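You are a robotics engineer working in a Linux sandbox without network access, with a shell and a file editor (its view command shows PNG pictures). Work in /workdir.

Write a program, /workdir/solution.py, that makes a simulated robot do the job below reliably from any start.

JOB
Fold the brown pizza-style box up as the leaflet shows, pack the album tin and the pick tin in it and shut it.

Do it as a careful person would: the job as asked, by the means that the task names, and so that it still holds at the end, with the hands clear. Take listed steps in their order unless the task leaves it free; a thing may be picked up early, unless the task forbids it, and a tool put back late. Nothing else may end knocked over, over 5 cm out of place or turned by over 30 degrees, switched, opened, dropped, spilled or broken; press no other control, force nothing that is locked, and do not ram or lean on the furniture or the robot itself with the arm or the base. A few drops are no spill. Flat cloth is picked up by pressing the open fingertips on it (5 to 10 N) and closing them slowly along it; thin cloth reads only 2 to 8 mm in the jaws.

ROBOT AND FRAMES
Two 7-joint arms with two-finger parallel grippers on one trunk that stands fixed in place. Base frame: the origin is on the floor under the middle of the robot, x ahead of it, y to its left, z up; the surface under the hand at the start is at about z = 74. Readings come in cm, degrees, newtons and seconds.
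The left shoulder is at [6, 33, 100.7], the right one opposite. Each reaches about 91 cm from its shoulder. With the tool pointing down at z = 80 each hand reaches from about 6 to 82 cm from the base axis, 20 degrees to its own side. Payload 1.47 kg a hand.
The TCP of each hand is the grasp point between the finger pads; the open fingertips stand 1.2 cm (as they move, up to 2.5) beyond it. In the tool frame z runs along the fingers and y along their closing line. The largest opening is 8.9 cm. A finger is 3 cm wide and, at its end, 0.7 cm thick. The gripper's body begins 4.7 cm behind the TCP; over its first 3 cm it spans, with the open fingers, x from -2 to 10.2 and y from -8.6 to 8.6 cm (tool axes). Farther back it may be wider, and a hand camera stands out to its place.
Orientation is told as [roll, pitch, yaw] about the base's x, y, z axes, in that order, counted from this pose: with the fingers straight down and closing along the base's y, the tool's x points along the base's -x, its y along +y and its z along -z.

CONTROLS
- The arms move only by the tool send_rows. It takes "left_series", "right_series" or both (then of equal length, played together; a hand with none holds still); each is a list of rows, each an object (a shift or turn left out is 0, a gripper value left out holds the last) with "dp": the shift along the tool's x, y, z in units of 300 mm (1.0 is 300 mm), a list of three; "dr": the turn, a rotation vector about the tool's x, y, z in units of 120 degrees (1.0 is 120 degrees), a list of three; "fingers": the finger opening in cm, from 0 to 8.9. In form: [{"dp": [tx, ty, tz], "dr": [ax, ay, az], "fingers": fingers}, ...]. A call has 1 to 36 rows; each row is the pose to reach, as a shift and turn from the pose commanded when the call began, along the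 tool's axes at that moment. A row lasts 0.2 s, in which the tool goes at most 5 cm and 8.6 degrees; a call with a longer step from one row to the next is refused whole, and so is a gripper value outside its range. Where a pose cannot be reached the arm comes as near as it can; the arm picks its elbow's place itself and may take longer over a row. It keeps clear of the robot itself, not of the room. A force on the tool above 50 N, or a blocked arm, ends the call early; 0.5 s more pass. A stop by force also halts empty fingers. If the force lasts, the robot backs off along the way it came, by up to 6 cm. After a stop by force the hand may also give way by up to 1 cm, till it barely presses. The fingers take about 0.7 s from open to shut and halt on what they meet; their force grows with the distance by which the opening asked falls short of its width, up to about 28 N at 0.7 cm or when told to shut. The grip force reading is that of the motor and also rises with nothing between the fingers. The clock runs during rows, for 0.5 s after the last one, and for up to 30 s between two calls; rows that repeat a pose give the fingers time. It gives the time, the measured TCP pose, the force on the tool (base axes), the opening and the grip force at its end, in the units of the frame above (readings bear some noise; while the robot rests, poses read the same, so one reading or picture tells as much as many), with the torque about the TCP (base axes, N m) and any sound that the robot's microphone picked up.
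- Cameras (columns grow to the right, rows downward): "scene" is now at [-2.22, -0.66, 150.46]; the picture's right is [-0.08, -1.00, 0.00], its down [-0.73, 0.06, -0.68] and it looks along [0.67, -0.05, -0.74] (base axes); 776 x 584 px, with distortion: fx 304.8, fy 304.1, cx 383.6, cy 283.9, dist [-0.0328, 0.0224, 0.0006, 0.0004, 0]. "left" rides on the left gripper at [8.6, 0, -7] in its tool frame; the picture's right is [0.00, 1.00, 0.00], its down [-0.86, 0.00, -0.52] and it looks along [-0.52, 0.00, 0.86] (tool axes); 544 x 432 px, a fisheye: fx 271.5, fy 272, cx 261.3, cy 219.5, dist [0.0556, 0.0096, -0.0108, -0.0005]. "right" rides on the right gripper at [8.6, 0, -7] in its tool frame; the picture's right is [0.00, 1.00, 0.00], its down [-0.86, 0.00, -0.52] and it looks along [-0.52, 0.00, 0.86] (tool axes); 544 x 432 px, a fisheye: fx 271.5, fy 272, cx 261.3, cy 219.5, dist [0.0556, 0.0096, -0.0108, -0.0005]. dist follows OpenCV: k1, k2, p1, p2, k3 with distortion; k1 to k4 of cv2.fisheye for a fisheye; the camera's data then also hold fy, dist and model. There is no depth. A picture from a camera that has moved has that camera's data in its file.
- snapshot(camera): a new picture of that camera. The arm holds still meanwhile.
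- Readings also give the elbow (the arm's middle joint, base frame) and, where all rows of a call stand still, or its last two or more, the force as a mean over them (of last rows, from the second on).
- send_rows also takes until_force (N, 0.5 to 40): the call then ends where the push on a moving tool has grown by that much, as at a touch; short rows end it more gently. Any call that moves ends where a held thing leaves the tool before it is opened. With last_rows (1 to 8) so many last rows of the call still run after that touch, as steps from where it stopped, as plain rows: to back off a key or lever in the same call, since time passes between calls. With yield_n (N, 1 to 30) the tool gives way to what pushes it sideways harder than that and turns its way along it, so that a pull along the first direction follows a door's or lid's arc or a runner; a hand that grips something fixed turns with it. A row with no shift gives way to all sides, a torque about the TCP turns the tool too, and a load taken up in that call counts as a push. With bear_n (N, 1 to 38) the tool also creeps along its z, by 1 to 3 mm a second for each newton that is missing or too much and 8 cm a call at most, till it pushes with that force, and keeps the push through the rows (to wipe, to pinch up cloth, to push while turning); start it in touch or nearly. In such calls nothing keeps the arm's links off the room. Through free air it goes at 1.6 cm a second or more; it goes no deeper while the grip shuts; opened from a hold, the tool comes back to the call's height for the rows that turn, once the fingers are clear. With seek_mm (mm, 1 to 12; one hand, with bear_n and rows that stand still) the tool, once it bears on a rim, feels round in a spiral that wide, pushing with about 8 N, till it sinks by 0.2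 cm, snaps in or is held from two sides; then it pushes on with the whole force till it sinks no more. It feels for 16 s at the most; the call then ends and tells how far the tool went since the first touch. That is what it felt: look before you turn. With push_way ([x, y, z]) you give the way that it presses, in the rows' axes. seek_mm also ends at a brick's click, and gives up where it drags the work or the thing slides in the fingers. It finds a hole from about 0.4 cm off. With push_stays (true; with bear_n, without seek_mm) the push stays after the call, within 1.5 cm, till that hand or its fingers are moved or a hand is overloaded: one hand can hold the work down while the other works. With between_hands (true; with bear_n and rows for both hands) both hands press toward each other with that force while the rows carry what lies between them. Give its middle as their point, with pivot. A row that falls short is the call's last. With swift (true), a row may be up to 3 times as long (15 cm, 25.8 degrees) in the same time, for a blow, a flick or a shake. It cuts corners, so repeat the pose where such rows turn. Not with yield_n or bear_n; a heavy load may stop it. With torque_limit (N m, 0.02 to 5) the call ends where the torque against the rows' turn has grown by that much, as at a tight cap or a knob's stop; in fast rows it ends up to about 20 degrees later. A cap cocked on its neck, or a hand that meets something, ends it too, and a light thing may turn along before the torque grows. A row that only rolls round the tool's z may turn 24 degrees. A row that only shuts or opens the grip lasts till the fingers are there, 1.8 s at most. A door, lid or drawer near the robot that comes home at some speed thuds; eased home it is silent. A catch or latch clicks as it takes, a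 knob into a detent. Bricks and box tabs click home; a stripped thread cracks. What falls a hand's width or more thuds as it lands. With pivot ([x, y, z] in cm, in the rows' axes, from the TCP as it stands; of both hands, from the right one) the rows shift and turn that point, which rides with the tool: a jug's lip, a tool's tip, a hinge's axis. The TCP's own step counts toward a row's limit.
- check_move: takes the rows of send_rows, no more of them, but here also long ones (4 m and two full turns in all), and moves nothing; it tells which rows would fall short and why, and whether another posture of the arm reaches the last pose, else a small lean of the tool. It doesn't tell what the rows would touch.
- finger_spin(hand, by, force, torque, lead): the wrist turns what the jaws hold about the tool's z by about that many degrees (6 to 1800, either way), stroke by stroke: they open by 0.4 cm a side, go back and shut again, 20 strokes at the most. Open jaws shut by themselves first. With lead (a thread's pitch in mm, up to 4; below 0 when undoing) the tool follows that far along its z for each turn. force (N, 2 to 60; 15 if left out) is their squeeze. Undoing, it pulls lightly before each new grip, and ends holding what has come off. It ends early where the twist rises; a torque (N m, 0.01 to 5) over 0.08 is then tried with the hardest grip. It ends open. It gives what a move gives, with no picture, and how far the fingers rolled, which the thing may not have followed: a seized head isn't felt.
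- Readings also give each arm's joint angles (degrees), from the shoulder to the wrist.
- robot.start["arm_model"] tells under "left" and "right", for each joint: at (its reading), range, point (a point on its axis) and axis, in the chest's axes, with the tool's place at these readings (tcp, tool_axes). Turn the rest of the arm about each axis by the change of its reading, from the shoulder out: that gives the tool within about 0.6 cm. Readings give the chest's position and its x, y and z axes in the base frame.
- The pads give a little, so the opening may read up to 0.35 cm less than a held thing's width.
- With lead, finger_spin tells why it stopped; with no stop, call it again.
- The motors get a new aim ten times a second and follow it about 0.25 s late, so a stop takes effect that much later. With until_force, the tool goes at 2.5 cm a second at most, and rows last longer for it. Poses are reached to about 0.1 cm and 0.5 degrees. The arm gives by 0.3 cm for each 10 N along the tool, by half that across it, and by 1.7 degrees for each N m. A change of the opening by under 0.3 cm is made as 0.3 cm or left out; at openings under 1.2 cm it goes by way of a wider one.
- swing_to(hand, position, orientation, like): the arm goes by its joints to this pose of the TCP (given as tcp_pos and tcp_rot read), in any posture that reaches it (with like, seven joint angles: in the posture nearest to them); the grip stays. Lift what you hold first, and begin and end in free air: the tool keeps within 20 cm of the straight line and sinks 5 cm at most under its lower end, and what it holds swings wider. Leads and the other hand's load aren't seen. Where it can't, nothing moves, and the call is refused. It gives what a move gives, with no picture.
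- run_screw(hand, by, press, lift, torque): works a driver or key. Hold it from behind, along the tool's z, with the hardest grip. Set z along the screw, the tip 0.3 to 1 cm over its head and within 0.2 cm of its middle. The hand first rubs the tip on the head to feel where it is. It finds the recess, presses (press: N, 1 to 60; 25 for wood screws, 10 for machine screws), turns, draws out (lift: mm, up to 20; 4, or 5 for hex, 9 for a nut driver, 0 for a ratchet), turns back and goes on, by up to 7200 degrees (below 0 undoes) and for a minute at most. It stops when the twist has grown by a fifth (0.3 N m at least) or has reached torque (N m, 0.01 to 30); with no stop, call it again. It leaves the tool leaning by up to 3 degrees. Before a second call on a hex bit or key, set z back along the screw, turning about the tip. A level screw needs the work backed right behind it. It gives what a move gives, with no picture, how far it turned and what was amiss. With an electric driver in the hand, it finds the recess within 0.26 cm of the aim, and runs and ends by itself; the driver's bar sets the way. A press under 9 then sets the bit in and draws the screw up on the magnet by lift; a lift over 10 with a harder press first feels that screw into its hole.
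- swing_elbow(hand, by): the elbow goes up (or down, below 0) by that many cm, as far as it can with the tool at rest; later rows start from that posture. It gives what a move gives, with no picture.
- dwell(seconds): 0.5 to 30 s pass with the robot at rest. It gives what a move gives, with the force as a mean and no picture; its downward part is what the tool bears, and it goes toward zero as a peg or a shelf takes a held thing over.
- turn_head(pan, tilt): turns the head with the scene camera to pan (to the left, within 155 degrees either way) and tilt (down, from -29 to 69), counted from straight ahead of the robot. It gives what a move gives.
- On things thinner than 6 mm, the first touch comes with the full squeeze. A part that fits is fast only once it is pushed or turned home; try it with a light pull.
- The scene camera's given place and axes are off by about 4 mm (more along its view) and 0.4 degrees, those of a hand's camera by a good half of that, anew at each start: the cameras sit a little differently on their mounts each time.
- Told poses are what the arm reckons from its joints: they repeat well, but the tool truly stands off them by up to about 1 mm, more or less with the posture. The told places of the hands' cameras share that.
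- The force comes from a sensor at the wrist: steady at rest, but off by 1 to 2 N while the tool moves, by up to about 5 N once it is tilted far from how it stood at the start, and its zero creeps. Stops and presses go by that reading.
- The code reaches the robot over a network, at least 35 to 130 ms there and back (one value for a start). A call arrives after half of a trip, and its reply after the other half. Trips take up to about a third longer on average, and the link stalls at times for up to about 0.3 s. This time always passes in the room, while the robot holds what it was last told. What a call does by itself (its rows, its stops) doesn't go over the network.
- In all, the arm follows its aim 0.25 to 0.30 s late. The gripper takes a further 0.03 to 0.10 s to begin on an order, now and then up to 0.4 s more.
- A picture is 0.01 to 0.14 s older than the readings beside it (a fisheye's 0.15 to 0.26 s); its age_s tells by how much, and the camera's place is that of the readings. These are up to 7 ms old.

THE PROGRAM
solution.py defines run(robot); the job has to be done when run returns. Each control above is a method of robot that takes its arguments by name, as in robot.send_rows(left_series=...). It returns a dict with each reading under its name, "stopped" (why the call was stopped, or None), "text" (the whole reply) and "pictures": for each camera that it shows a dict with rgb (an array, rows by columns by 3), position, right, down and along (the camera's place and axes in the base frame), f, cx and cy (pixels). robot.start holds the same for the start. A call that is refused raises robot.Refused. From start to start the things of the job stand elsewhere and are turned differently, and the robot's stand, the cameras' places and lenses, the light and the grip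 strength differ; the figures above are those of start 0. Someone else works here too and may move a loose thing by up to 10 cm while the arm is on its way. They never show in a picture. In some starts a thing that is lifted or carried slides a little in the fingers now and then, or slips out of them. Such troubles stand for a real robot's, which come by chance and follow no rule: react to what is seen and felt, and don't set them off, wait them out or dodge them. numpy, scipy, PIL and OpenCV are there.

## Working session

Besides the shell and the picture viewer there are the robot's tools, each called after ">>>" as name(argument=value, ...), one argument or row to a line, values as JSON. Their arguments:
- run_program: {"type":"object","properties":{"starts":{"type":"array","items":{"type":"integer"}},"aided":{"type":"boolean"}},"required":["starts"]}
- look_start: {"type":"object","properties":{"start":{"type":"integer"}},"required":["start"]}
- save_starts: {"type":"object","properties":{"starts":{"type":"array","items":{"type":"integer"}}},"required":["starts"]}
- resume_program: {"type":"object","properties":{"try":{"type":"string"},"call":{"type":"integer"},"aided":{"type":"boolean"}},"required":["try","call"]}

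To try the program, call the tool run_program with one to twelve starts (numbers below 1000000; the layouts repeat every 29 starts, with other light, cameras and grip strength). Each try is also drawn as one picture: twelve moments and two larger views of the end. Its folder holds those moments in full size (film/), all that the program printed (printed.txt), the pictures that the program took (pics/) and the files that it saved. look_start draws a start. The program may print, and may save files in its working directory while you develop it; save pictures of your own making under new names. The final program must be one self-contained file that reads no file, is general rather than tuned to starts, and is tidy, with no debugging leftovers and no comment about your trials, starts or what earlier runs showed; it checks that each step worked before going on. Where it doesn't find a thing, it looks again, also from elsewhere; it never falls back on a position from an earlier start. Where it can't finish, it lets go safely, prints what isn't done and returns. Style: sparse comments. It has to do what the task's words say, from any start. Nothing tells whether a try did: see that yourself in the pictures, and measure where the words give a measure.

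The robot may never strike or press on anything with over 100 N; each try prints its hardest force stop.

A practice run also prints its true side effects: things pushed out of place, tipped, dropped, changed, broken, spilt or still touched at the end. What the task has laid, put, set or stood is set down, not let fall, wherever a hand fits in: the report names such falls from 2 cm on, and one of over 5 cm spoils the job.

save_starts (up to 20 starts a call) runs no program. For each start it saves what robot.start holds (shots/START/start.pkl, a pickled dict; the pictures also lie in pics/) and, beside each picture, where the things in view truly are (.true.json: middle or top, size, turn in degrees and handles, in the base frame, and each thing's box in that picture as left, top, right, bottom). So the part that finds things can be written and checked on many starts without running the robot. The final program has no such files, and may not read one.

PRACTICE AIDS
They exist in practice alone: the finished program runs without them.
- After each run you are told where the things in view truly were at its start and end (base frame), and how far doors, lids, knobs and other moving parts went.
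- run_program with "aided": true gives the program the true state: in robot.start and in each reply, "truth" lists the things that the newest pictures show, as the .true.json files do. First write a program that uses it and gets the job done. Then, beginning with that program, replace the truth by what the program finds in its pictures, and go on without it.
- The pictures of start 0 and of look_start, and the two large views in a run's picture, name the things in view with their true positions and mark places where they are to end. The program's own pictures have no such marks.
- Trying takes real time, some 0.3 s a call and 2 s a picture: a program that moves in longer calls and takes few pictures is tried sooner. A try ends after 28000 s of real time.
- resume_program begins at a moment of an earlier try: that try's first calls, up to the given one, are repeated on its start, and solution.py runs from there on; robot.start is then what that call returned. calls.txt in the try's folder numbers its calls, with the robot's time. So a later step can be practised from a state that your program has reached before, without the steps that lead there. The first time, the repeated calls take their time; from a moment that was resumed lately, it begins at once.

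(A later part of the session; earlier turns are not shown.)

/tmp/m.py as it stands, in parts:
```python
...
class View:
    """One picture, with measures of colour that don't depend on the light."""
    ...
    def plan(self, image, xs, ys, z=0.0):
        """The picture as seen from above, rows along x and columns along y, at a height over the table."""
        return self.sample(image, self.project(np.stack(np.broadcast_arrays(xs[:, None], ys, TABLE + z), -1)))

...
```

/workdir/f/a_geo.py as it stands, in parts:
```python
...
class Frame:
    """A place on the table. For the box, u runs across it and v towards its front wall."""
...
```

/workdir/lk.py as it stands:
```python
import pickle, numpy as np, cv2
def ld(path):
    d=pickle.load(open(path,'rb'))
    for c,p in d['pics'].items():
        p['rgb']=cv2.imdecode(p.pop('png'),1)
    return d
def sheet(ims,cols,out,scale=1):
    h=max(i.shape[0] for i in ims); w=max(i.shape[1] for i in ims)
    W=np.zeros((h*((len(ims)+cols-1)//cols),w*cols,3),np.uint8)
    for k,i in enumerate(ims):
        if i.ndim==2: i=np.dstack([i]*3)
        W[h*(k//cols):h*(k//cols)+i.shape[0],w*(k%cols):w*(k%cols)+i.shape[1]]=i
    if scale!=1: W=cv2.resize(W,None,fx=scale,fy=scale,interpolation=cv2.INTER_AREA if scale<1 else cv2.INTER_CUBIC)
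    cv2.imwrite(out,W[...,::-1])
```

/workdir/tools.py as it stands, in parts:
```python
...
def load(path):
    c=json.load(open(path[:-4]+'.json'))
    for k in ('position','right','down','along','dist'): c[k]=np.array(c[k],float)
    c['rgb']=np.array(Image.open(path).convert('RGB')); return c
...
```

>>> run_program(
  starts=[60,67,78,59,83,63],
  aided=true,
)

```text
start 60: the program ran to its end; ended at 712 s after 424 calls; force stops 0; side effects: none; picture: runs/049_start60/film.png
truly, at the start (base frame, cm): brown pizza-style box middle [60.5, -24.9, 74.1], turned -180.0 degrees; album tin middle [81.2, -17.9, 74.9], turned 1.0 degrees; brown pizza-style box inside top [60.5, -25.1, 74.3], turned -180.0 degrees; pick tin middle [82.3, -29.4, 74.8], turned -151.0 degrees; brown pizza-style box right back ear middle [48.7, -35.2, 74.1], turned to 0.0 degrees (shut 90.0, open 0.0); brown pizza-style box right lid wing middle [49.9, -45.4, 74.1], turned to 0.0 degrees (shut 90.0, open 0.0); brown pizza-style box right front ear middle [48.6, -14.7, 74.1], turned to -0.0 degrees (shut 90.0, open 0.0); brown pizza-style box right side middle [48.7, -25.0, 74.1], turned to 0.0 degrees (shut 90.0, open 0.0); brown pizza-style box inner wall middle [60.3, -8.6, 74.1], turned to -0.0 degrees (shut 90.0, open 0.0); brown pizza-style box wall top middle [60.4, -11.6, 74.1], turned to -0.0 degrees (shut 90.0, open 0.0); brown pizza-style box back wall middle [60.5, -35.2, 74.1], turned to -0.0 degrees (shut 90.0, open 0.0); brown pizza-style box lid middle [60.6, -45.0, 74.1], turned to 0.0 degrees (shut 90.0, open 0.0); brown pizza-style box front wall middle [60.4, -14.6, 74.1], turned to -0.0 degrees (shut 90.0, open 0.0); brown pizza-style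 box lid flap middle [60.7, -54.4, 74.1], turned to 0.0 degrees (shut 90.0, open 0.0); mallet stick middle [75.8, 17.6, 75.9], turned -90.0 degrees; brown pizza-style box left lid wing middle [71.3, -45.3, 74.1], turned to 0.0 degrees (shut 90.0, open 0.0)
truly, at the end (base frame, cm): brown pizza-style box middle [50.4, 0.3, 74.1], turned 180.0 degrees; brown pizza-style box wall top middle [50.5, 7.6, 79.5], turned to 89.2 degrees (shut 90.0, open 0.0); brown pizza-style box lid flap middle [50.4, 6.8, 77.5], turned to 88.3 degrees (shut 90.0, open 0.0); brown pizza-style box front wall middle [50.5, 7.9, 76.8], turned to 89.5 degrees (shut 90.0, open 0.0); brown pizza-style box inner wall middle [50.4, 7.2, 76.8], turned to 90.0 degrees (shut 90.0, open 0.0); brown pizza-style box lid middle [50.4, -0.5, 79.6], turned to 91.2 degrees (shut 90.0, open 0.0); brown pizza-style box left front ear middle [56.7, 7.6, 76.8], turned to 89.6 degrees (shut 90.0, open 0.0); brown pizza-style box left lid wing middle [59.0, -0.2, 77.6], turned to 93.6 degrees (shut 90.0, open 0.0); brown pizza-style box right lid wing middle [41.9, 0.0, 77.6], turned to 95.0 degrees (shut 90.0, open 0.0); brown pizza-style box back wall middle [50.3, -7.5, 76.8], turned to 87.6 degrees (shut 90.0, open 0.0); brown pizza-style box left side middle [59.5, 0.2, 76.8], turned to 90.1 degrees (shut 90.0, open 0.0); brown pizza-style box right side middle [41.3, 0.3, 76.8], turned to 91.2 degrees (shut 90.0, open 0.0); brown pizza-style box left back ear middle [56.6, -7.1, 76.8], turned to 90.2 degrees (shut 90.0, open 0.0); mallet stick middle [75.8, 17.6, 75.9], turned -90.0 degrees; mallet head middle [64.3, 32.5, 75.1], turned 90.0 degrees; mallet stick middle [75.8, 22.4, 75.9], turned -90.0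 degrees
truly, parts that move: brown pizza-style box right back ear turns from 90 (shut) to 0 (open) degrees: 0 at the start, -1.9 to 158.4 on the way, 90.2 at the end; brown pizza-style box right lid wing turns from 90 (shut) to 0 (open) degrees: 0 at the start, 0 to 162.4 on the way, 95 at the end; brown pizza-style box right front ear turns from 90 (shut) to 0 (open) degrees: -0 at the start, -1.9 to 144 on the way, 89.6 at the end; brown pizza-style box right side turns from 90 (shut) to 0 (open) degrees: 0 at the start, 0 to 135.3 on the way, 91.2 at the end; brown pizza-style box inner wall turns from 90 (shut) to 0 (open) degrees: -0 at the start, -0 to 107.3 on the way, 90 at the end; brown pizza-style box wall top turns from 90 (shut) to 0 (open) degrees: -0 at the start, -0 to 110.8 on the way, 89.2 at the end; brown pizza-style box back wall turns from 90 (shut) to 0 (open) degrees: -0 at the start, -0.4 to 90.5 on the way, 87.6 at the end; brown pizza-style box lid turns from 90 (shut) to 0 (open) degrees: 0 at the start, -0.1 to 91.2 on the way, 91.2 at the end

start 67: the program ran to its end; ended at 412 s after 226 calls; force stops 0; side effects: none; picture: runs/049_start67/film.png
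truly, at the start (base frame, cm): brown pizza-style box middle [61.8, -2.5, 74.1], turned -179.0 degrees; album tin middle [82.2, 7.0, 74.9], turned -105.0 degrees; brown pizza-style box inside top [61.8, -2.6, 74.3], turned -179.0 degrees; pick tin middle [81.8, -6.2, 74.8], turned -146.0 degrees; brown pizza-style box right lid wing middle [51.3, -23.0, 74.1], turned to 0.0 degrees (shut 90.0, open 0.0); brown pizza-style box inner wall middle [61.7, 13.8, 74.1], turned to -0.0 degrees (shut 90.0, open 0.0); mallet stick middle [75.8, 27.6, 75.9], turned -90.0 degrees; brown pizza-style box lid middle [62.0, -22.6, 74.1], turned to 0.0 degrees (shut 90.0, open 0.0); brown pizza-style box right back ear middle [50.1, -12.8, 74.1], turned to 0.0 degrees (shut 90.0, open 0.0); mallet stick middle [75.8, 32.5, 75.9], turned -90.0 degrees; brown pizza-style box wall top middle [61.7, 10.8, 74.1], turned to -0.0 degrees (shut 90.0, open 0.0); brown pizza-style box lid flap middle [62.1, -31.9, 74.1], turned to 0.0 degrees (shut 90.0, open 0.0); brown pizza-style box back wall middle [61.9, -12.8, 74.1], turned to -0.0 degrees (shut 90.0, open 0.0); stick rest middle [75.8, 30.0, 75.0], turned -90.0 degrees; brown pizza-style box front wall middle [61.7, 7.9, 74.1], turned to -0.0 degrees (shut 90.0, open 0.0); mallet head middle [69.8, 39.5, 75.1], turned 90.0 degrees
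truly, at the end (base frame, cm): brown pizza-style box middle [46.7, -10.6, 74.1], turned -4.0 degrees; album tin middle [82.2, 7.0, 74.9], turned -105.0 degrees; brown pizza-style box inside top [46.8, -10.4, 74.3], turned -4.0 degrees; pick tin middle [81.8, -6.2, 74.8], turned -146.0 degrees; brown pizza-style box wall top middle [46.2, -17.9, 79.5], turned to 79.1 degrees (shut 90.0, open 0.0); brown pizza-style box front wall middle [46.2, -18.3, 76.8], turned to 89.6 degrees (shut 90.0, open 0.0); brown pizza-style box inner wall middle [46.3, -17.5, 77.0], turned to 99.9 degrees (shut 90.0, open 0.0); brown pizza-style box right front ear middle [52.4, -18.3, 76.7], turned to 89.6 degrees (shut 90.0, open 0.0); brown pizza-style box lid middle [48.1, 9.5, 74.2], turned to -0.1 degrees (shut 90.0, open 0.0); brown pizza-style box lid flap middle [48.8, 18.8, 74.2], turned to 0.4 degrees (shut 90.0, open 0.0); brown pizza-style box left lid wing middle [37.5, 10.6, 74.2], turned to 0.2 degrees (shut 90.0, open 0.0); brown pizza-style box right side middle [55.8, -11.2, 76.8], turned to 91.2 degrees (shut 90.0, open 0.0); brown pizza-style box left back ear middle [41.0, -3.2, 76.8], turned to 95.7 degrees (shut 90.0, open 0.0); brown pizza-style box back wall middle [47.5, -0.3, 74.2], turned to 0.1 degrees (shut 90.0, open 0.0); brown pizza-style box right lid wing middle [58.9, 9.1, 74.2], turned to 0.2 degrees (shut 90.0, open 0.0); brown pizza-style box right back ear middle [53.4, -3.9, 76.7], turned to 94.0 degrees (shut 90.0, open 0.0)
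truly, parts that move: brown pizza-style box right lid wing turns from 90 (shut) to 0 (open) degrees: 0 at the start, 0 to 0.3 on the way, 0.2 at the end; brown pizza-style box inner wall turns from 90 (shut) to 0 (open) degrees: -0 at the start, -0 to 110.3 on the way, 99.9 at the end; brown pizza-style box lid turns from 90 (shut) to 0 (open) degrees: 0 at the start, -0.2 to 0 on the way, -0.1 at the end; brown pizza-style box right back ear turns from 90 (shut) to 0 (open) degrees: 0 at the start, -2.8 to 160.7 on the way, 94 at the end; brown pizza-style box wall top turns from 90 (shut) to 0 (open) degrees: -0 at the start, -0 to 109.1 on the way, 79.1 at the end; brown pizza-style box lid flap turns from 90 (shut) to 0 (open) degrees: 0 at the start, 0 to 0.5 on the way, 0.4 at the end; brown pizza-style box back wall turns from 90 (shut) to 0 (open) degrees: -0 at the start, -0.2 to 1.4 on the way, 0.1 at the end; brown pizza-style box front wall turns from 90 (shut) to 0 (open) degrees: -0 at the start, -0 to 90.1 on the way, 89.6 at the end

start 78: the program ran to its end; ended at 621 s after 351 calls; force stops 0; side effects: none; picture: runs/049_start78/film.png
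truly, at the start (base frame, cm): brown pizza-style box middle [56.7, -8.1, 74.1], turned -2.0 degrees; album tin middle [81.5, -3.0, 74.9], turned -3.0 degrees; brown pizza-style box inside top [56.7, -7.9, 74.3], turned -2.0 degrees; pick tin middle [81.7, 5.6, 74.8], turned 101.0 degrees; brown pizza-style box left front ear middle [44.6, -18.0, 74.1], turned to -0.0 degrees (shut 90.0, open 0.0); brown pizza-style box inner wall middle [56.2, -24.3, 74.1], turned to 0.0 degrees (shut 90.0, open 0.0); brown pizza-style box left side middle [44.9, -7.7, 74.1], turned to -0.0 degrees (shut 90.0, open 0.0); brown pizza-style box wall top middle [56.3, -21.4, 74.1], turned to 0.0 degrees (shut 90.0, open 0.0); brown pizza-style box front wall middle [56.4, -18.4, 74.1], turned to -0.0 degrees (shut 90.0, open 0.0); brown pizza-style box left lid wing middle [46.7, 12.7, 74.1], turned to 0.0 degrees (shut 90.0, open 0.0); brown pizza-style box left back ear middle [45.2, 2.5, 74.1], turned to 0.0 degrees (shut 90.0, open 0.0); brown pizza-style box lid middle [57.4, 12.0, 74.1], turned to 0.0 degrees (shut 90.0, open 0.0); brown pizza-style box back wall middle [57.0, 2.2, 74.1], turned to 0.0 degrees (shut 90.0, open 0.0); brown pizza-style box lid flap middle [57.7, 21.4, 74.1], turned to -0.0 degrees (shut 90.0, open 0.0); brown pizza-style box right front ear middle [68.2, -18.7, 74.1], turned to -0.0 degrees (shut 90.0, open 0.0); brown pizza-style box right side middle [68.5, -8.5, 74.1], turned to -0.0 degrees (shut 90.0, open 0.0)
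truly, at the end (base frame, cm): brown pizza-style box middle [50.5, 0.0, 74.1], turned -180.0 degrees; album tin middle [81.5, -3.0, 74.9], turned -3.0 degrees; brown pizza-style box inside top [50.5, -0.2, 74.3], turned -180.0 degrees; pick tin middle [81.7, 5.6, 74.8], turned 101.0 degrees; brown pizza-style box lid flap middle [50.5, -23.0, 88.5], turned to 51.7 degrees (shut 90.0, open 0.0); brown pizza-style box right lid wing middle [42.0, -16.5, 83.7], turned to 93.8 degrees (shut 90.0, open 0.0); brown pizza-style box lid middle [50.5, -17.5, 81.9], turned to 0.0 degrees (shut 90.0, open 0.0); brown pizza-style box left lid wing middle [59.1, -16.4, 83.7], turned to 92.8 degrees (shut 90.0, open 0.0); brown pizza-style box wall top middle [50.5, 7.3, 79.5], turned to 90.4 degrees (shut 90.0, open 0.0); brown pizza-style box back wall middle [50.5, -9.8, 75.8], turned to 38.4 degrees (shut 90.0, open 0.0); brown pizza-style box right back ear middle [44.3, -7.2, 76.8], turned to 92.9 degrees (shut 90.0, open 0.0); brown pizza-style box right front ear middle [44.3, 7.3, 76.8], turned to 89.6 degrees (shut 90.0, open 0.0); brown pizza-style box front wall middle [50.5, 7.6, 76.8], turned to 89.5 degrees (shut 90.0, open 0.0); brown pizza-style box inner wall middle [50.5, 6.9, 76.8], turned to 88.8 degrees (shut 90.0, open 0.0); mallet head middle [64.3, 37.5, 75.1], turned 90.0 degrees; brown pizza-style box left front ear middle [56.7, 7.3, 76.8], turned to 89.6 degrees (shut 90.0, open 0.0)
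truly, parts that move: brown pizza-style box left front ear turns from 90 (shut) to 0 (open) degrees: -0 at the start, -3.6 to 147.3 on the way, 89.6 at the end; brown pizza-style box inner wall turns from 90 (shut) to 0 (open) degrees: 0 at the start, 0 to 109.9 on the way, 88.8 at the end; brown pizza-style box left side turns from 90 (shut) to 0 (open) degrees: -0 at the start, -0 to 136.4 on the way, 90.5 at the end; brown pizza-style box wall top turns from 90 (shut) to 0 (open) degrees: 0 at the start, 0 to 112.2 on the way, 90.4 at the end; brown pizza-style box front wall turns from 90 (shut) to 0 (open) degrees: -0 at the start, -0 to 90.4 on the way, 89.5 at the end; brown pizza-style box left lid wing turns from 90 (shut) to 0 (open) degrees: 0 at the start, 0 to 158.6 on the way, 92.8 at the end; brown pizza-style box left back ear turns from 90 (shut) to 0 (open) degrees: 0 at the start, -3.6 to 163.2 on the way, 95.2 at the end; brown pizza-style box lid turns from 90 (shut) to 0 (open) degrees: 0 at the start, -0.1 to 14 on the way, 0 at the end

start 59: the program ran to its end; ended at 448 s after 263 calls; force stops 3, the hardest at 70 N; side effects: none; picture: runs/049_start59/film.png
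truly, at the start (base frame, cm): brown pizza-style box middle [64.0, -14.0, 74.1], turned 10.0 degrees; album tin middle [81.9, -5.7, 74.9], turned -106.0 degrees; brown pizza-style box inside top [64.0, -13.8, 74.3], turned 10.0 degrees; pick tin middle [81.4, -29.2, 74.8], turned 108.0 degrees; brown pizza-style box left lid wing middle [49.8, 4.3, 74.1], turned to 0.0 degrees (shut 90.0, open 0.0); brown pizza-style box left back ear middle [50.6, -6.0, 74.1], turned to 0.0 degrees (shut 90.0, open 0.0); brown pizza-style box lid flap middle [58.8, 15.0, 74.1], turned to -0.0 degrees (shut 90.0, open 0.0); brown pizza-style box lid middle [60.4, 5.8, 74.1], turned to 0.0 degrees (shut 90.0, open 0.0); brown pizza-style box back wall middle [62.2, -3.8, 74.1], turned to 0.0 degrees (shut 90.0, open 0.0); brown pizza-style box left side middle [52.4, -16.1, 74.1], turned to -0.0 degrees (shut 90.0, open 0.0); brown pizza-style box right lid wing middle [70.9, 8.0, 74.1], turned to 0.0 degrees (shut 90.0, open 0.0); brown pizza-style box left front ear middle [54.2, -26.2, 74.1], turned to -0.0 degrees (shut 90.0, open 0.0); mallet stick middle [75.8, 17.6, 75.9], turned -90.0 degrees; brown pizza-style box right back ear middle [73.8, -1.8, 74.1], turned to 0.0 degrees (shut 90.0, open 0.0); mallet head middle [64.3, 32.5, 75.1], turned 90.0 degrees; mallet stick middle [75.8, 22.5, 75.9], turned -90.0 degrees
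truly, at the end (base frame, cm): brown pizza-style box middle [47.0, -11.1, 74.1], turned -3.0 degrees; album tin middle [81.9, -5.7, 74.9], turned -106.0 degrees; brown pizza-style box inside top [47.1, -10.9, 74.3], turned -3.0 degrees; pick tin middle [81.4, -29.2, 74.8], turned 108.0 degrees; brown pizza-style box wall top middle [46.6, -18.4, 79.5], turned to 89.2 degrees (shut 90.0, open 0.0); brown pizza-style box front wall middle [46.6, -18.8, 76.8], turned to 89.5 degrees (shut 90.0, open 0.0); brown pizza-style box inner wall middle [46.6, -18.0, 76.8], turned to 90.0 degrees (shut 90.0, open 0.0); brown pizza-style box right front ear middle [52.7, -18.8, 76.7], turned to 89.6 degrees (shut 90.0, open 0.0); brown pizza-style box lid middle [48.3, 9.0, 74.1], turned to -0.0 degrees (shut 90.0, open 0.0); brown pizza-style box lid flap middle [48.8, 18.3, 74.2], turned to 0.2 degrees (shut 90.0, open 0.0); brown pizza-style box right side middle [56.1, -11.6, 76.8], turned to 91.3 degrees (shut 90.0, open 0.0); brown pizza-style box left lid wing middle [37.6, 10.0, 74.2], turned to 0.4 degrees (shut 90.0, open 0.0); brown pizza-style box left side middle [37.9, -10.5, 76.8], turned to 90.6 degrees (shut 90.0, open 0.0); brown pizza-style box left back ear middle [41.3, -3.7, 76.8], turned to 96.6 degrees (shut 90.0, open 0.0); brown pizza-style box back wall middle [47.7, -0.8, 74.2], turned to 0.0 degrees (shut 90.0, open 0.0); brown pizza-style box right lid wing middle [59.0, 8.7, 74.2], turned to 0.4 degrees (shut 90.0, open 0.0)
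truly, parts that move: brown pizza-style box left lid wing turns from 90 (shut) to 0 (open) degrees: 0 at the start, 0 to 0.5 on the way, 0.4 at the end; brown pizza-style box left back ear turns from 90 (shut) to 0 (open) degrees: 0 at the start, -3 to 165.1 on the way, 96.6 at the end; brown pizza-style box lid flap turns from 90 (shut) to 0 (open) degrees: -0 at the start, -0 to 0.3 on the way, 0.2 at the end; brown pizza-style box lid turns from 90 (shut) to 0 (open) degrees: 0 at the start, -0.1 to 0 on the way, -0 at the end; brown pizza-style box back wall turns from 90 (shut) to 0 (open) degrees: 0 at the start, -0.2 to 2.3 on the way, 0 at the end; brown pizza-style box left side turns from 90 (shut) to 0 (open) degrees: -0 at the start, -0 to 136 on the way, 90.6 at the end; brown pizza-style box right lid wing turns from 90 (shut) to 0 (open) degrees: 0 at the start, 0 to 0.5 on the way, 0.4 at the end; brown pizza-style box left front ear turns from 90 (shut) to 0 (open) degrees: -0 at the start, -3 to 147.9 on the way, 89.6 at the end

start 83: the program ran to its end; ended at 711 s after 426 calls; force stops 0; side effects: none; picture: runs/049_start83/film.png
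truly, at the start (base frame, cm): brown pizza-style box middle [49.3, 13.9, 74.1], turned 162.0 degrees; album tin middle [74.2, 33.5, 74.9], turned -129.0 degrees; brown pizza-style box inside top [49.3, 13.8, 74.3], turned 162.0 degrees; pick tin middle [75.8, 10.1, 74.8], turned -137.0 degrees; brown pizza-style box left lid wing middle [53.2, -8.8, 74.1], turned to 0.0 degrees (shut 90.0, open 0.0); brown pizza-style box lid middle [43.1, -5.2, 74.1], turned to -0.0 degrees (shut 90.0, open 0.0); brown pizza-style box lid flap middle [40.2, -14.1, 74.1], turned to 0.0 degrees (shut 90.0, open 0.0); brown pizza-style box right front ear middle [41.2, 27.3, 74.1], turned to -0.0 degrees (shut 90.0, open 0.0); brown pizza-style box left back ear middle [57.4, 0.5, 74.1], turned to 0.0 degrees (shut 90.0, open 0.0); brown pizza-style box inner wall middle [54.3, 29.4, 74.1], turned to -0.0 degrees (shut 90.0, open 0.0); brown pizza-style box wall top middle [53.4, 26.6, 74.1], turned to -0.0 degrees (shut 90.0, open 0.0); brown pizza-style box back wall middle [46.1, 4.1, 74.1], turned to -0.0 degrees (shut 90.0, open 0.0); brown pizza-style box front wall middle [52.5, 23.8, 74.1], turned to -0.0 degrees (shut 90.0, open 0.0); brown pizza-style box right side middle [38.1, 17.6, 74.1], turned to -0.0 degrees (shut 90.0, open 0.0); brown pizza-style box right lid wing middle [32.8, -2.2, 74.1], turned to 0.0 degrees (shut 90.0, open 0.0); brown pizza-style box left side middle [60.5, 10.3, 74.1], turned to -0.0 degrees (shut 90.0, open 0.0)
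truly, at the end (base frame, cm): brown pizza-style box middle [49.8, 0.3, 74.1], turned 179.0 degrees; brown pizza-style box wall top middle [49.9, 7.6, 79.5], turned to 89.4 degrees (shut 90.0, open 0.0); brown pizza-style box lid flap middle [49.9, 6.8, 77.7], turned to 88.8 degrees (shut 90.0, open 0.0); brown pizza-style box front wall middle [49.9, 7.9, 76.8], turned to 89.5 degrees (shut 90.0, open 0.0); brown pizza-style box inner wall middle [49.9, 7.2, 76.8], turned to 89.8 degrees (shut 90.0, open 0.0); brown pizza-style box lid middle [49.8, -0.5, 79.7], turned to 90.7 degrees (shut 90.0, open 0.0); brown pizza-style box left front ear middle [56.1, 7.5, 76.8], turned to 89.6 degrees (shut 90.0, open 0.0); brown pizza-style box right lid wing middle [41.3, 0.0, 77.7], turned to 94.8 degrees (shut 90.0, open 0.0); brown pizza-style box left lid wing middle [58.4, -0.2, 77.7], turned to 92.8 degrees (shut 90.0, open 0.0); brown pizza-style box back wall middle [49.7, -7.5, 76.8], turned to 87.5 degrees (shut 90.0, open 0.0); brown pizza-style box right side middle [40.7, 0.3, 76.8], turned to 91.1 degrees (shut 90.0, open 0.0); brown pizza-style box left side middle [58.9, 0.2, 76.8], turned to 90.4 degrees (shut 90.0, open 0.0); brown pizza-style box left back ear middle [55.9, -7.1, 76.8], turned to 89.6 degrees (shut 90.0, open 0.0); yellow t-shirt middle [62.5, -45.8, 76.6], its own corners (two of the hem, then the upper outer ends) [[57.0, -48.1, 74.6], [59.6, -43.4, 74.2], [63.4, -49.1, 74.1], [62.4, -31.2, 74.7]], the middle of its top edge [66.5, -42.0, 74.2], 20% lying open
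truly, parts that move: brown pizza-style box left lid wing turns from 90 (shut) to 0 (open) degrees: 0 at the start, 0 to 159 on the way, 92.8 at the end; brown pizza-style box lid turns from 90 (shut) to 0 (open) degrees: -0 at the start, -0.2 to 90.7 on the way, 90.7 at the end; brown pizza-style box lid flap turns from 90 (shut) to 0 (open) degrees: 0 at the start, 0 to 109.4 on the way, 88.8 at the end; brown pizza-style box right front ear turns from 90 (shut) to 0 (open) degrees: -0 at the start, -1.6 to 143.3 on the way, 89.6 at the end; brown pizza-style box left back ear turns from 90 (shut) to 0 (open) degrees: 0 at the start, -2.4 to 164.3 on the way, 89.6 at the end; brown pizza-style box inner wall turns from 90 (shut) to 0 (open) degrees: -0 at the start, -0 to 110.8 on the way, 89.8 at the end; brown pizza-style box wall top turns from 90 (shut) to 0 (open) degrees: -0 at the start, -0 to 110.8 on the way, 89.4 at the end; brown pizza-style box back wall turns from 90 (shut) to 0 (open) degrees: -0 at the start, -0.2 to 90.5 on the way, 87.5 at the end

start 63: the program ran to its end; ended at 751 s after 424 calls; force stops 0; side effects: none; picture: runs/049_start63/film.png
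truly, at the start (base frame, cm): brown pizza-style box middle [59.0, 8.6, 74.1], turned 162.0 degrees; album tin middle [83.8, 16.9, 74.9], turned 34.0 degrees; brown pizza-style box inside top [58.9, 8.5, 74.3], turned 162.0 degrees; pick tin middle [72.0, -16.8, 74.8], turned -112.0 degrees; yellow t-shirt middle [67.5, -65.8, 76.6], its own corners (two of the hem, then the upper outer ends) [[62.0, -68.1, 74.6], [64.6, -63.4, 74.2], [68.4, -69.1, 74.1], [67.4, -51.2, 74.7]], the middle of its top edge [71.5, -61.9, 74.2], 20% lying open
truly, at the end (base frame, cm): brown pizza-style box middle [50.4, 0.2, 74.1], turned 180.0 degrees; brown pizza-style box wall top middle [50.5, 7.6, 79.5], turned to 89.7 degrees (shut 90.0, open 0.0); brown pizza-style box lid flap middle [50.5, 6.7, 77.7], turned to 88.8 degrees (shut 90.0, open 0.0); brown pizza-style box front wall middle [50.5, 7.9, 76.8], turned to 89.5 degrees (shut 90.0, open 0.0); brown pizza-style box inner wall middle [50.5, 7.2, 76.8], turned to 89.6 degrees (shut 90.0, open 0.0); brown pizza-style box lid middle [50.4, -0.5, 79.7], turned to 90.7 degrees (shut 90.0, open 0.0); brown pizza-style box left front ear middle [56.7, 7.5, 76.8], turned to 89.6 degrees (shut 90.0, open 0.0); brown pizza-style box right lid wing middle [41.9, -0.1, 77.7], turned to 93.4 degrees (shut 90.0, open 0.0); brown pizza-style box left lid wing middle [59.0, -0.2, 77.7], turned to 93.4 degrees (shut 90.0, open 0.0); brown pizza-style box back wall middle [50.4, -7.6, 76.8], turned to 87.5 degrees (shut 90.0, open 0.0); brown pizza-style box right side middle [41.3, 0.2, 76.8], turned to 91.1 degrees (shut 90.0, open 0.0); brown pizza-style box left side middle [59.6, 0.2, 76.8], turned to 89.7 degrees (shut 90.0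, open 0.0); brown pizza-style box left back ear middle [56.6, -7.2, 76.8], turned to 89.5 degrees (shut 90.0, open 0.0); mallet stick middle [75.8, 32.6, 75.9], turned -90.0 degrees; mallet stick middle [75.8, 37.5, 75.9], turned -90.0 degrees; stick rest middle [75.8, 35.0, 75.0], turned -90.0 degrees
truly, parts that move: brown pizza-style box right front ear turns from 90 (shut) to 0 (open) degrees: 0 at the start, -0.9 to 140.1 on the way, 89.6 at the end; brown pizza-style box right side turns from 90 (shut) to 0 (open) degrees: 0 at the start, 0 to 134.7 on the way, 91.1 at the end; brown pizza-style box wall top turns from 90 (shut) to 0 (open) degrees: -0 at the start, -0 to 110.9 on the way, 89.7 at the end; brown pizza-style box front wall turns from 90 (shut) to 0 (open) degrees: -0 at the start, -0 to 90.5 on the way, 89.5 at the end; brown pizza-style box inner wall turns from 90 (shut) to 0 (open) degrees: 0 at the start, 0 to 109.9 on the way, 89.6 at the end; brown pizza-style box right back ear turns from 90 (shut) to 0 (open) degrees: 0 at the start, -0.9 to 157.8 on the way, 89.5 at the end; brown pizza-style box left front ear turns from 90 (shut) to 0 (open) degrees: -0 at the start, -1.2 to 151.2 on the way, 89.6 at the end; brown pizza-style box lid flap turns from 90 (shut) to 0 (open) degrees: 0 at the start, 0 to 112.4 on the way, 88.8 at the end
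```

```bash
cd /workdir && python3 q.py 049
```

```text
== 049_start59

[0]S0|[10] disc1 True [ 0. 0. -0.41]|L2|
[16]S1|slip[28]|L3 q0.72 48.1 -12.9 179.1 [ 0.08  0.14 -0.37]|L4 q0.70 46.2 -11.6 176.8 [-0.07  0.14 -0.38]|L5 q0.71 46.3 -11.6 176.8 [-0.05  0.11 -0.32]|[50] cal6 [-0.06 0.04 0.12] [ 0.09 0.11 0.33 0.04 -0.12 0.18] [ 0.06 -0.09 0.81 -0. -0.1 0.02] table 40.05000000000026 66.0|
[50]S2|L8 s+=79(79)|L10|L12 s-=79(78)|
[142]S3|L14|L16 s+=75(75) e++=84(85) s-=75(76) e-+=80(81)|L18 e+-=97(97) e--=92(92)|
[255]S4|L20 top=62(61)|L22 front=46(46) top=56(54)|
[319]S5|slip[348]|slip[350]|slip[353]|[366] HEARD click, click|L24 front=82(90) top=90(81) inner=90(98) s+=92(91) e++=90(90) s-=92(91) e-+=90(90)|L25 front=90(90) top=90(89) inner=90(90)|Fmax21|
[385]S6|[397] STOP stopped in row 4 (right hand): the force on the tool passed its limit at 70 N (the readings are from after the|the right hand was stopped: stopped in row 4 (right hand): the force on the tool passed its limit at 70 N (the readings are from after the stop); the commanded pose is no|L27 w+=5(0)|[418] STOP stopped in row 4 (right hand): the force on the tool passed its limit at 67 N (the readings are from after the|the right hand was stopped: stopped in row 4 (right hand): the force on the tool passed its limit at 67 N (the readings are from after the stop); the commanded pose is no|L29 w+=1(0)|[439] STOP stopped in row 4 (right hand): the force on the tool passed its limit at 50 N (the readings are from after the|the right hand was stopped: stopped in row 4 (right hand): the force on the tool passed its limit at 50 N (the readings are from after the stop); the commanded pose is no|L31 w+=2(0)|Traceback (most recent call last):|File "solution.py", line 1220, in run|step()|~~~~^^|File "solution.py", line 957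, in fold_lid|self.until(lambda: self.angle("wing", -w) > 87, wing, "a wing doesn't stay up")|~~~~~~~~~~^^^^^^^^^^^^^^^^^^^^^^^^^^^^^^^^^^^^^^^^^^^^^^^^^^^^^^^^^^^^^^^^^^^^^|File "solution.py", line 718, in until|raise Lost(failure)|<run_path>.Lost: a wing doesn't stay up|
== 049_start60

[0]S0|[10] disc1 True [ 0.5 -0.6 -0.57]|L2|
[16]S1|L3 q0.74 51.2 -13.0 -4.2 [-0.08 -0.17 -0.18]|L4|L5|[54] cal6 [ 0. -0.06 -0.31] [ 0.07 0.17 0.19 0.11 -0.11 -0.11] [-0.09 0.02 0.11 -0.02 0.14 -0.15] table 40.15000000000026 8.99999999999919|
[54]S2|L8 s-=79(78)|L10|L12 s+=80(79)|
[144]S3|L14 s+=75(75) e++=85(86) s-=74(74) e-+=80(82)|L16 e+-=95(95) e--=91(92)|
[232]S4|L18 top=63(61)|L20 front=47(46) top=55(54)|
[295]S5|L22 front=89(90) top=90(80) inner=90(99) s+=92(91) e++=90(90) s-=92(91) e-+=90(90)|[371] HEARD click, click|slip[376]|L24 front=89(90) s+=92(91) s-=92(91)|L25 top=90(88) inner=90(91)|Fmax20|
[395]S6|L27 w+=95(94)|L29|L31 w-=97(95)|L33 flap=51(50)|
[516]S7|L35 back=39(39)|
[547]S8|L37|t38s(82,-18)|t39r(81,-18)|t40r(68,-18)|t41r(68,-18)|touch[601]|t43r(47,-1)|L44|
[610]S9|t45s(83,-30)|t46r(82,-29)|t47r(70,-30)|t48r(70,-30)|[644] conf49 True q0.68|touch[646]|t50r(54,-1)|L51|
[655]S10|slip[696]|L53 back=89(88) lid=90(91) flap=90(88) e+-=96(90)|DONE
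== 049_start63

[0]S0|[9] disc1 True [-0.5 0.4 0.07]|L2|
[15]S1|L3|L4|L5|[52] cal6 [-0.13 0. -0.14] [ 0.12 0.22 0.2 0.05 -0.12 -0.1 ] [0.07 0.15 0.03 0.04 0.03 0.08] table 40.05000000000026 24.199999999999406|
[52]S2|L8 s-=78(78)|L10|L12 s+=79(78)|
[151]S3|L14 s+=74(74) e++=86(87) s-=75(75) e-+=79(81)|L16 e+-=95(95) e--=92(92)|
[242]S4|L18 top=62(61)|L20 front=46(46) top=57(54)|
[307]S5|slip[339]|slip[343]|L22 front=89(90) top=90(71) inner=90(107) s+=92(92) e++=90(90) s-=92(92) e-+=90(90)|slip[386]|L24 front=82(90) top=90(80) inner=90(99) s+=89(92) s-=91(91)|[404] HEARD click, click|slip[410]|L26 front=89(90) s+=92(91) s-=92(91)|L27 top=90(89) inner=90(90)|Fmax21|
[430]S6|L29 w+=94(94)|L31|L33 w-=94(94)|L35 flap=50(51)|
[554]S7|L37 back=40(39)|
[587]S8|L39 back=38(36) flap=55(51) w-=97(94)|t40s(83,17)|t41l(84,17)|t42l(68,17)|t43l(68,17)|[642] conf44 True q0.68|touch[646]|t45l(47,-1)|L46|
[654]S9|t47s(72,-16)|t48r(72,-17)|t49r(72,-17)|touch[682]|t51r(54,-1)|L52|
[691]S10|slip[734]|L54 back=88(88) lid=88(91) flap=90(89) e+-=95(90)|DONE
== 049_start67

[0]S0|[11] disc1 True [ 0.7 0. -0.57]|L2|
[20]S1|slip[30]|L3|L4|[44] cal5 [-0.02 -0.05 0.13] [-0.1 0.14 -0.15 0.03 0.01 0.17] [0.05 0.16 0.18 0.02 0.11 0.01] table 40.25000000000026 18.79999999999933|
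[44]S2|L7 s-=80(79)|L9|L11 s+=80(0)|
[138]S3|L13 s+=76(75) e++=83(84) s-=75(75) e-+=81(82)|L15 e+-=96(96) e--=95(94)|
[229]S4|L17 top=62(60)|L19 front=46(45) top=57(55)|
[297]S5|slip[327]|L21 front=90(90) top=90(70) inner=90(109) s+=92(92) e++=90(90) s-=92(92) e-+=90(90)|L23 front=83(90) s+=92(92) s-=92(92)|L25 front=82(90) top=90(79) inner=90(100) s+=92(92) s-=92(91)|Traceback (most recent call last):|File "solution.py", line 1220, in run|step()|~~~~^^|File "solution.py", line 929, in roll_front|self.until(locked, lock, "the inner wall doesn't lock")|~~~~~~~~~~^^^^^^^^^^^^^^^^^^^^^^^^^^^^^^^^^^^^^^^^^^^^^|File "solution.py", line 718, in until|raise Lost(failure)|<run_path>.Lost: the inner wall doesn't lock|
== 049_start78

[0]S0|[10] disc1 True [-0.2 0.1 -0.28]|L2 q0.91 56.7 -7.6 178.2 [-0.04  0.51 -0.09]|
[16]S1|L3 q0.93 47.2 -10.2 177.9 [-0.01  0.45  0.2 ]|L4 q0.92 46.2 -10.7 177.1 [-0.06  0.49 -0.04]|L5 q0.92 46.2 -10.7 177.1 [-0.06  0.49 -0.04]|[48] cal6 [-0.03 0.09 -0.08] [ 0.22 0.07 -0.12 -0.01 -0.09 -0.09] [ 0.14 -0.18 0.26 -0.18 -0.13 0.04] table 39.95000000000026 66.0|
[48]S2|L8 s+=80(79)|L10|L12 s-=80(78)|
[143]S3|L14 q0.14 46.0 -11.0 177.0 [ -3.55   5.2  -35.74] FAILED|[175] disc15 True [0. 0.2 1.26]|L16 s+=78(79) s-=79(78)|L18|L20 s+=74(75) e++=84(85) s-=74(75) e-+=79(81)|L22 e+-=96(96) e--=94(-1)|
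[298]S4|L24 top=63(62) e--=93(93)|L26 front=45(45) top=58(56)|
[361]S5|slip[389]|slip[393]|[411] HEARD click, click|L28 front=89(90) top=90(81) inner=90(98) s+=91(91) e++=90(90) s-=92(91) e-+=90(90)|L29 top=90(90) inner=90(90)|Fmax22|
[431]S6|L31 w+=94(93)|L33|L35 w-=95(94)|L37 flap=52(52)|
[557]S7|L39 back=39(39)|
[590]S8|L41 flap=56(52)|tin42 scene None [81.5 -3.  74.9 -3. ]|tin43 scene None [81.5 -3.  74.9 -3. ]|tin44 scene None [81.5 -3.  74.9 -3. ]|run|step()|~~~~^^|File "solution.py", line 1138, in <lambda>|*[(f"pack the {tin.name}", lambda tin=tin: self.pack(tin)) for tin in TINS],|~~~~~~~~~^^^^^|File "solution.py", line 1077, in pack|self.until(lambda: packed, fetch, f"the {tin.name} doesn't get into the box", 6)|~~~~~~~~~~^^^^^^^^^^^^^^^^^^^^^^^^^^^^^^^^^^^^^^^^^^^^^^^^^^^^^^^^^^^^^^^^^^^^^^|File "solution.py", line 712, in until|action(n)|~~~~~~^^^|File "solution.py", line 1047, in fetch|place = self.spot(tin)|File "solution.py", line 1014, in spot|raise Lost(f"the {tin.name} can't be found")|<run_path>.Lost: the album tin can't be found|
== 049_start83

[0]S0|[10] disc1 True [0.7 1.1 0.07]|L2 q0.84 49.2 14.4 -18.2 [-0.12  0.55 -0.09]|
[16]S1|L3 q0.95 44.9 -0.3 0.3 [-0.07  0.39  0.3 ]|L4 q0.93 44.9 -3.9 0.3 [-0.1   0.45  0.3 ]|L5 q0.92 44.9 -4.0 0.4 [-0.06  0.44  0.42]|[48] cal6 [ 0.02 -0.02 0.35] [ 0.32 -0.01 -0.14 -0.03 -0.28 0.11] [ 0.17 0.08 0.15 0.01 -0.13 -0.08] table 35.25000000000019 44.19999999999969|
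[48]S2|L8 s-=79(78)|L10|L12 s+=79(0)|
[139]S3|L14 s+=75(75) e++=84(86) s-=75(75) e-+=80(82)|L16 e+-=97(96) e--=92(92)|
[223]S4|L18 top=61(61)|L20 front=46(46) top=56(53)|
[287]S5|slip[315]|L22 front=89(90) top=90(70) inner=90(106) s+=93(92) e++=90(90) s-=91(92) e-+=90(90)|slip[358]|L24 front=89(90) top=90(80) inner=90(99) s+=92(91) s-=90(90)|[375] HEARD click, click|slip[380]|L26 front=89(90) s+=93(91) s-=90(91)|L27 top=90(89) inner=90(90) s+=90(91)|Fmax23|
[399]S6|L29 w+=93(93)|L31|L33 w-=96(95)|L35 flap=48(50)|
[524]S7|L37 back=39(39)|
[556]S8|L39|t40s(75,35)|t41l(74,34)|t42l(74,34)|touch[602]|t44l(46,-1)|L45|
[610]S9|t46s(77,11)|t47l(76,10)|t48l(66,10)|t49l(67,10)|touch[644]|t51l(54,-1)|L52|
[654]S10|slip[694]|L54 back=89(88) lid=88(91) flap=90(89) e+-=95(90)|DONE
```

```bash
cd /workdir && sed -n '/STEP 5/,$p' runs/049_start67/log.txt | grep -v "^ *File\|~~" | cut -c1-150 | head -70; echo; sed -n '/STEP 5/,/STEP 6/p' runs/049_start63/log.txt | cut -c1-150 | tail -n +14
```

```text
[297] STEP 5 roll and lock the inner wall
   [309] l F[0.3, -0.9, 3.9] w9.03 
   [313] r F[1.3, 0.2, -1.2] w8.8 
   [315] r F[0.4, -0.5, -2.4] w8.84 
   [316] r F[0.5, -2.5, -2.1] w8.88 
   [318] r F[-0.5, -1.5, -1.7] w5.84 
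   [320] r F[0.3, -2.7, -0.3] w4.96 
   [322] r F[0.6, -1.2, 0.6] w4.91 
   [323] r F[0.4, -2.0, 2.3] w4.56 
   [324] r F[-1.0, -1.3, 4.8] w4.37 
   [325] r F[-1.1, -0.9, 6.4] w3.89 
   [327] STOP stopped in row 2 (right hand): the held thing left the tool; the commanded pose is now the measured one
   [329] r F[-1.3, -1.4, 5.1] w3.53 
   [330] r F[-1.4, -2.7, 6.8] w2.73 
   [332] r F[-1.9, -2.0, 8.0] w2.29 
   [333] r F[-1.6, -0.6, 7.9] w2.21 
   [335] r F[-1.9, -3.7, 10.4] w2.21 
   [336] r F[-1.5, 0.1, 7.7] w2.16 
   [338] r F[-2.3, -3.1, 10.3] w2.21 
   [340] r F[0.6, -0.4, 5.2] w2.04 
   [342] r F[-1.8, -3.1, 10.2] w2.04 
   [343] r F[0.2, -0.6, 6.2] w1.72 
   [344] r F[2.0, -0.5, 4.7] w1.76 
   [346] r F[3.1, 2.1, 3.6] w1.64 
   [348] r F[1.0, -0.3, 3.5] w1.64 
   [350] r F[2.3, 4.6, 4.7] w1.6 
   [351] r F[0.6, -1.1, 3.8] w1.36 
   [352] r F[1.7, 4.5, 4.4] w1.6 
   [354] r F[1.1, -1.3, 2.4] w1.32 
   [356] r F[1.1, 4.9, 3.6] w1.6 
   [357] r F[-1.1, -3.9, 3.3] w0.97 
[364] look21 q0.93 47.1 -11.4 175.4 [ 0.09  0.01 -0.07] front=90(90) top=90(70) inner=90(109) s+=92(92) e++=90(90) s-=92(92) e-+=90(90) 
   [378] l F[0.8, -0.6, 9.6] w8.97 
   [380] r F[0.5, 4.6, -0.2] w0.92 
[388] look23 q0.92 46.9 -11.0 175.7 [ 0.05 -0.03  0.32] front=83(90) s+=92(92) s-=92(92) 
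   [401] l F[1.4, -0.3, 10.2] w9.01 
   [403] r F[1.1, 5.3, -0.4] w0.92 
[411] look25 q0.93 46.7 -10.6 175.8 [ 0.01  0.01 -0.17] front=82(90) top=90(79) inner=90(100) s+=92(92) s-=92(91) 
Traceback (most recent call last):
<run_path>.Lost: the inner wall doesn't lock


   [343] STOP stopped in row 2 (right hand): the held thing left the tool; the commanded pose is now the measured one
   [344] r F[0.4, 0.4, 4.5] w2.99 
   [346] r F[-2.0, -1.9, 8.5] w2.41 
   [349] r F[-0.2, -0.9, 5.7] w2.23 
   [350] r F[-1.6, -2.9, 11.5] w2.23 
   [352] r F[-0.8, 0.7, 9.0] w2.09 
   [353] r F[-1.0, -2.5, 8.8] w2.12 
   [355] r F[1.3, -1.4, 7.6] w1.66 
   [356] r F[0.3, -0.1, 6.2] w1.66 
   [358] r F[-0.7, 3.5, 9.6] w1.55 
   [360] r F[0.6, -0.7, 4.5] w0.97 
[367] look22 q0.92 46.9 -10.9 175.3 [-0.16  0.04 -0.09] front=89(90) top=90(71) inner=90(107) s+=92(92) e++=90(90) s-=92(92) e-+=90(90) 
   [381] l F[-0.1, -0.3, 7.5] w9.14 
   [383] r F[1.7, 5.4, 0.5] w0.94 
   [386] STOP stopped in row 3 (left hand): the held thing left the tool; the commanded pose is now the measured one
[391] look24 q0.91 46.7 -10.2 175.6 [-0.19  0.08 -0.44] front=82(90) top=90(80) inner=90(99) s+=89(92) s-=91(91) 
   [404] HEARD click, click
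   [404] l F[0.4, -0.2, 7.8] w9.11 
   [407] r F[1.0, 4.5, 0.2] w0.94 
   [410] STOP stopped in row 3 (left hand): the held thing left the tool; the commanded pose is now the measured one
[414] look26 q0.92 46.6 -9.7 175.6 [-0.1   0.07 -0.38] front=89(90) s+=92(91) s-=92(91) 
   [424] r F[-5.6, -1.1, 20.0] w0.0 
[430] look27 q0.92 46.7 -9.7 175.9 [ 0.01  0.05 -0.1 ] top=90(89) inner=90(90) 
[430] STEP 6 fold the lid's wings and flap
```

View /workdir/runs/049_start59/film.png

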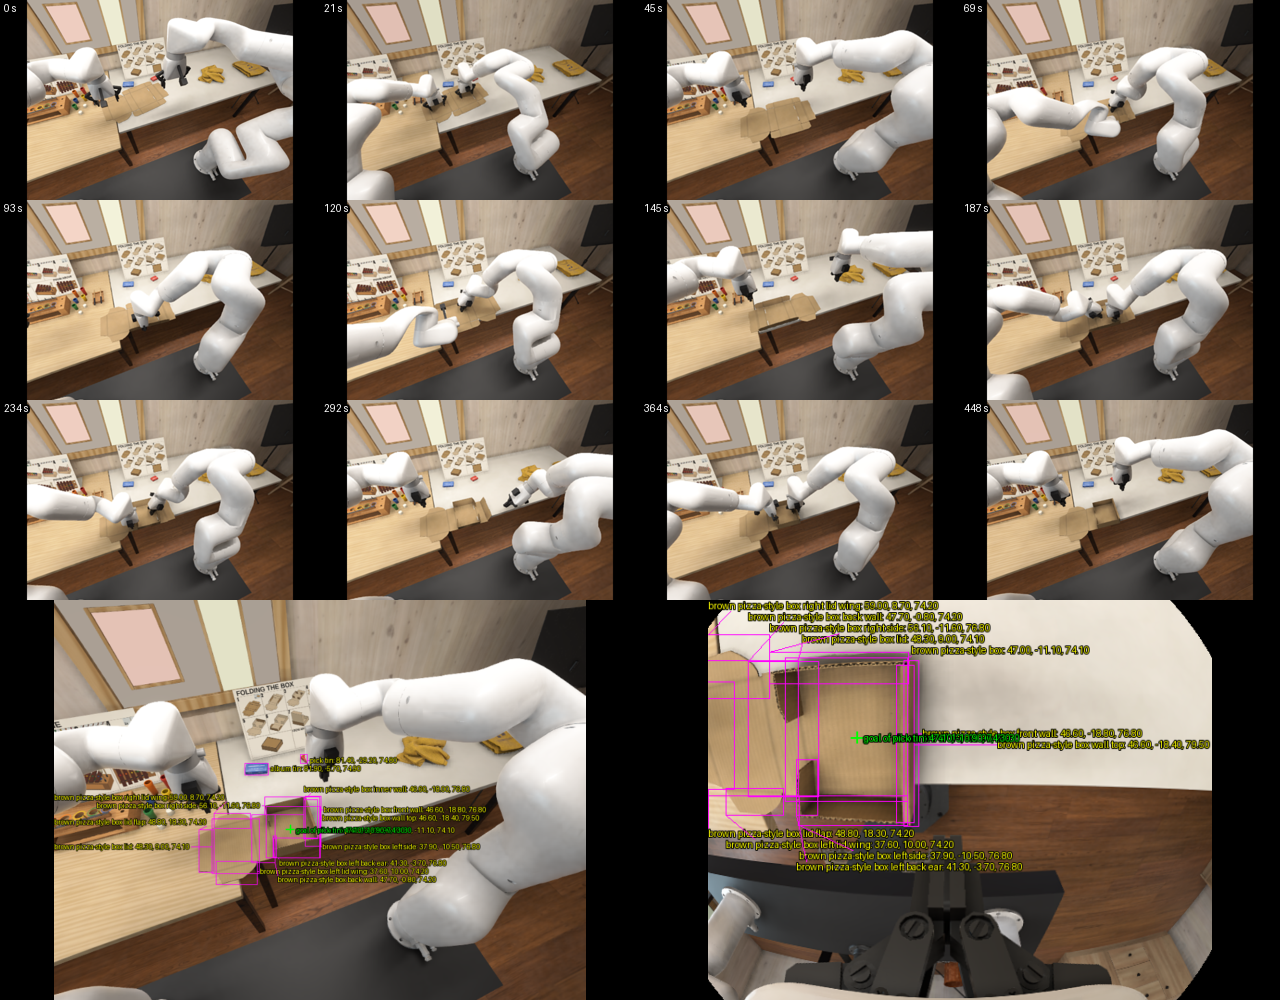

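```bash
cd /workdir && sed -n '/STEP 3/,/look18/p' runs/049_start78/log.txt | cut -c1-170; awk '$2>=140 && $2<=165' runs/049_start78/calls.txt | cut -c1-200 | head -30; head -n 5 runs/049_start78/calls.txt | cut -c1-200; ls runs/049_start78/pics | head -20; cat vt.py
```

```text
[143] STEP 3 fold the ears in
[170] look14 q0.14 46.0 -11.0 177.0 [ -3.55   5.2  -35.74]  FAILED
[175] disc15 True [0.   0.2  1.26]
[181] look16 q0.98 49.5 -16.1 -147.4 [-0.02  0.15 -0.13] s+=78(79) s-=79(78) 
[207] look18 q0.94 46.1 -11.3 176.9 [-0.04  0.05  0.36]  
85 141.8 s send_rows
86 142.9 s dwell
87 143.0 s snapshot
88 143.2 s snapshot
89 146.4 s send_rows
90 149.8 s send_rows
91 150.9 s dwell
92 151.0 s snapshot
93 152.3 s send_rows
94 153.5 s send_rows
95 161.0 s send_rows
96 162.0 s send_rows
97 163.1 s send_rows
1 1.6 s send_rows
2 5.4 s swing_to
3 9.1 s swing_to
4 10.2 s dwell
5 10.3 s snapshot
000_left.json
000_left.png
000_right.json
000_right.png
000_scene.json
000_scene.png
006_scene.json
006_scene.png
008_left.json
008_left.png
009_right.json
009_right.png
014_left.json
014_left.png
015_right.json
015_right.png
023_left.json
023_left.png
024_right.json
024_right.png
import time, glob, json, pickle
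exec(open('/workdir/f/a_geo.py').read()); exec(open('/workdir/f/c_see.py').read())
from lk import *
np.set_printoptions(precision=2,suppress=True,linewidth=200)
FLAT={k:0.0 for k in SHAPE.keys[1:]}
def truestate(d):
    s={**FLAT,**d['fold'],'x':d['box'][0],'y':d['box'][1],'yaw':d['box'][2]}
    for k in (1,-1):
        if ('side',k) not in d['fold'] or (abs(s['side',k])<3 and abs(s['ear',k,1])>20): s['side',k]=s['side',-k]
    return s
def draw(view,state,scale=2,crop=True):
    im=cv2.resize(view.lens['rgb'],None,fx=scale,fy=scale,interpolation=cv2.INTER_CUBIC)
    e=Edges(view,state,1)
    for p,n,m in zip(e.pixels,e.normal,e.match.max(1)):
        t=n[::-1]*[1,-1]*3; q=(p+0.5)*scale-0.5
        cv2.line(im,tuple(np.int32((q-t*scale)*16).tolist()),tuple(np.int32((q+t*scale)*16).tolist()),(0,255,0) if m>0.45 else (0,0,255) if m>0.3 else (255,0,0),1,cv2.LINE_AA,4)
    return im[:int(300*scale)] if crop else im
def views_of(d,cams=('left','right')): return [View(c,d['pics'][c]) for c in cams if c in d['pics']]
POSE={'x':2,'y':2,'yaw':4}
def shot(s):
    st=pickle.load(open(f'shots/{s}/start.pkl','rb')); T={}
    for f in glob.glob(f'shots/{s}/pics/*.true.json'):
        t=json.load(open(f)); t=t['things'] if isinstance(t,dict) else t
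        T.update({x['name'].replace('brown pizza-style box','').strip():x for x in t})
    c=T['']['centre']; yaw=T['']['yaw']+180
    for n in ('back wall','lid','front wall','inner wall','lid flap'):
        if n in T: yaw=bearing(np.array(T[n]['axis'])*(1 if n in ('front wall','inner wall') else -1)); break
    return st,{**FLAT,'x':c[0],'y':c[1],'yaw':yaw},T
def CAM(n,p=0.25,r=0.25): return {(n,k):(p if k<3 else r) for k in range(6)}
def rec(path):
    d=pickle.load(open(glob.glob(path)[0],'rb')); V=[]
    for n,p in d['pics']:
        p['rgb']=cv2.imdecode(p.pop('png'),1); V.append(View(n,p))
    mounted(V,d['state']); return d,V
```

```bash
cd /workdir && cat runs/049_start59/pics/008_left.json | head -c 700; echo; cat > v4.py <<'E'
from vt import *
def pic(p):
    c=json.load(open(p+'.json')); c={k:(np.array(v) if isinstance(v,list) else v) for k,v in c.items()}; c['rgb']=cv2.imread(p+'.png')[...,::-1].copy(); return c
def survey(d):
    f=sorted(x[:-4] for x in glob.glob(d+'/pics/*.png') if '000_' not in x)[:3]
    s=pickle.load(open(d+'/001_disc.pkl','rb'))['state']
    return [View(x.split('_')[-1],pic(x)) for x in f],Frame(s['x'],s['y'],s['yaw'])
if __name__=='__main__':
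    ims=[]
    for d in ['runs/049_start59','runs/049_start78','runs/048_start66']:
        V,box=survey(d); xs,ys=np.arange(100,15,-0.25),np.arange(66,-66,-0.3)
        ims.append(np.hstack([v.plan(v.lens['rgb'],xs,ys) for v in V]))
    cv2.imwrite('v.png',np.vstack(ims)[...,::-1])
E
python3 v4.py
```

```text
{"position": [56.54, 26.04, 108.01], "right": [-0.0015, -1.0, 0.0032], "down": [-0.8543, 0.0029, 0.5197], "along": [-0.5197, -0.002, -0.8543], "f": 271.5, "cx": 261.3, "cy": 219.5, "fy": 272.0, "dist": [0.0556, 0.0096, -0.0108, -0.0005], "model": "fisheye", "age_s": 0.203}
```

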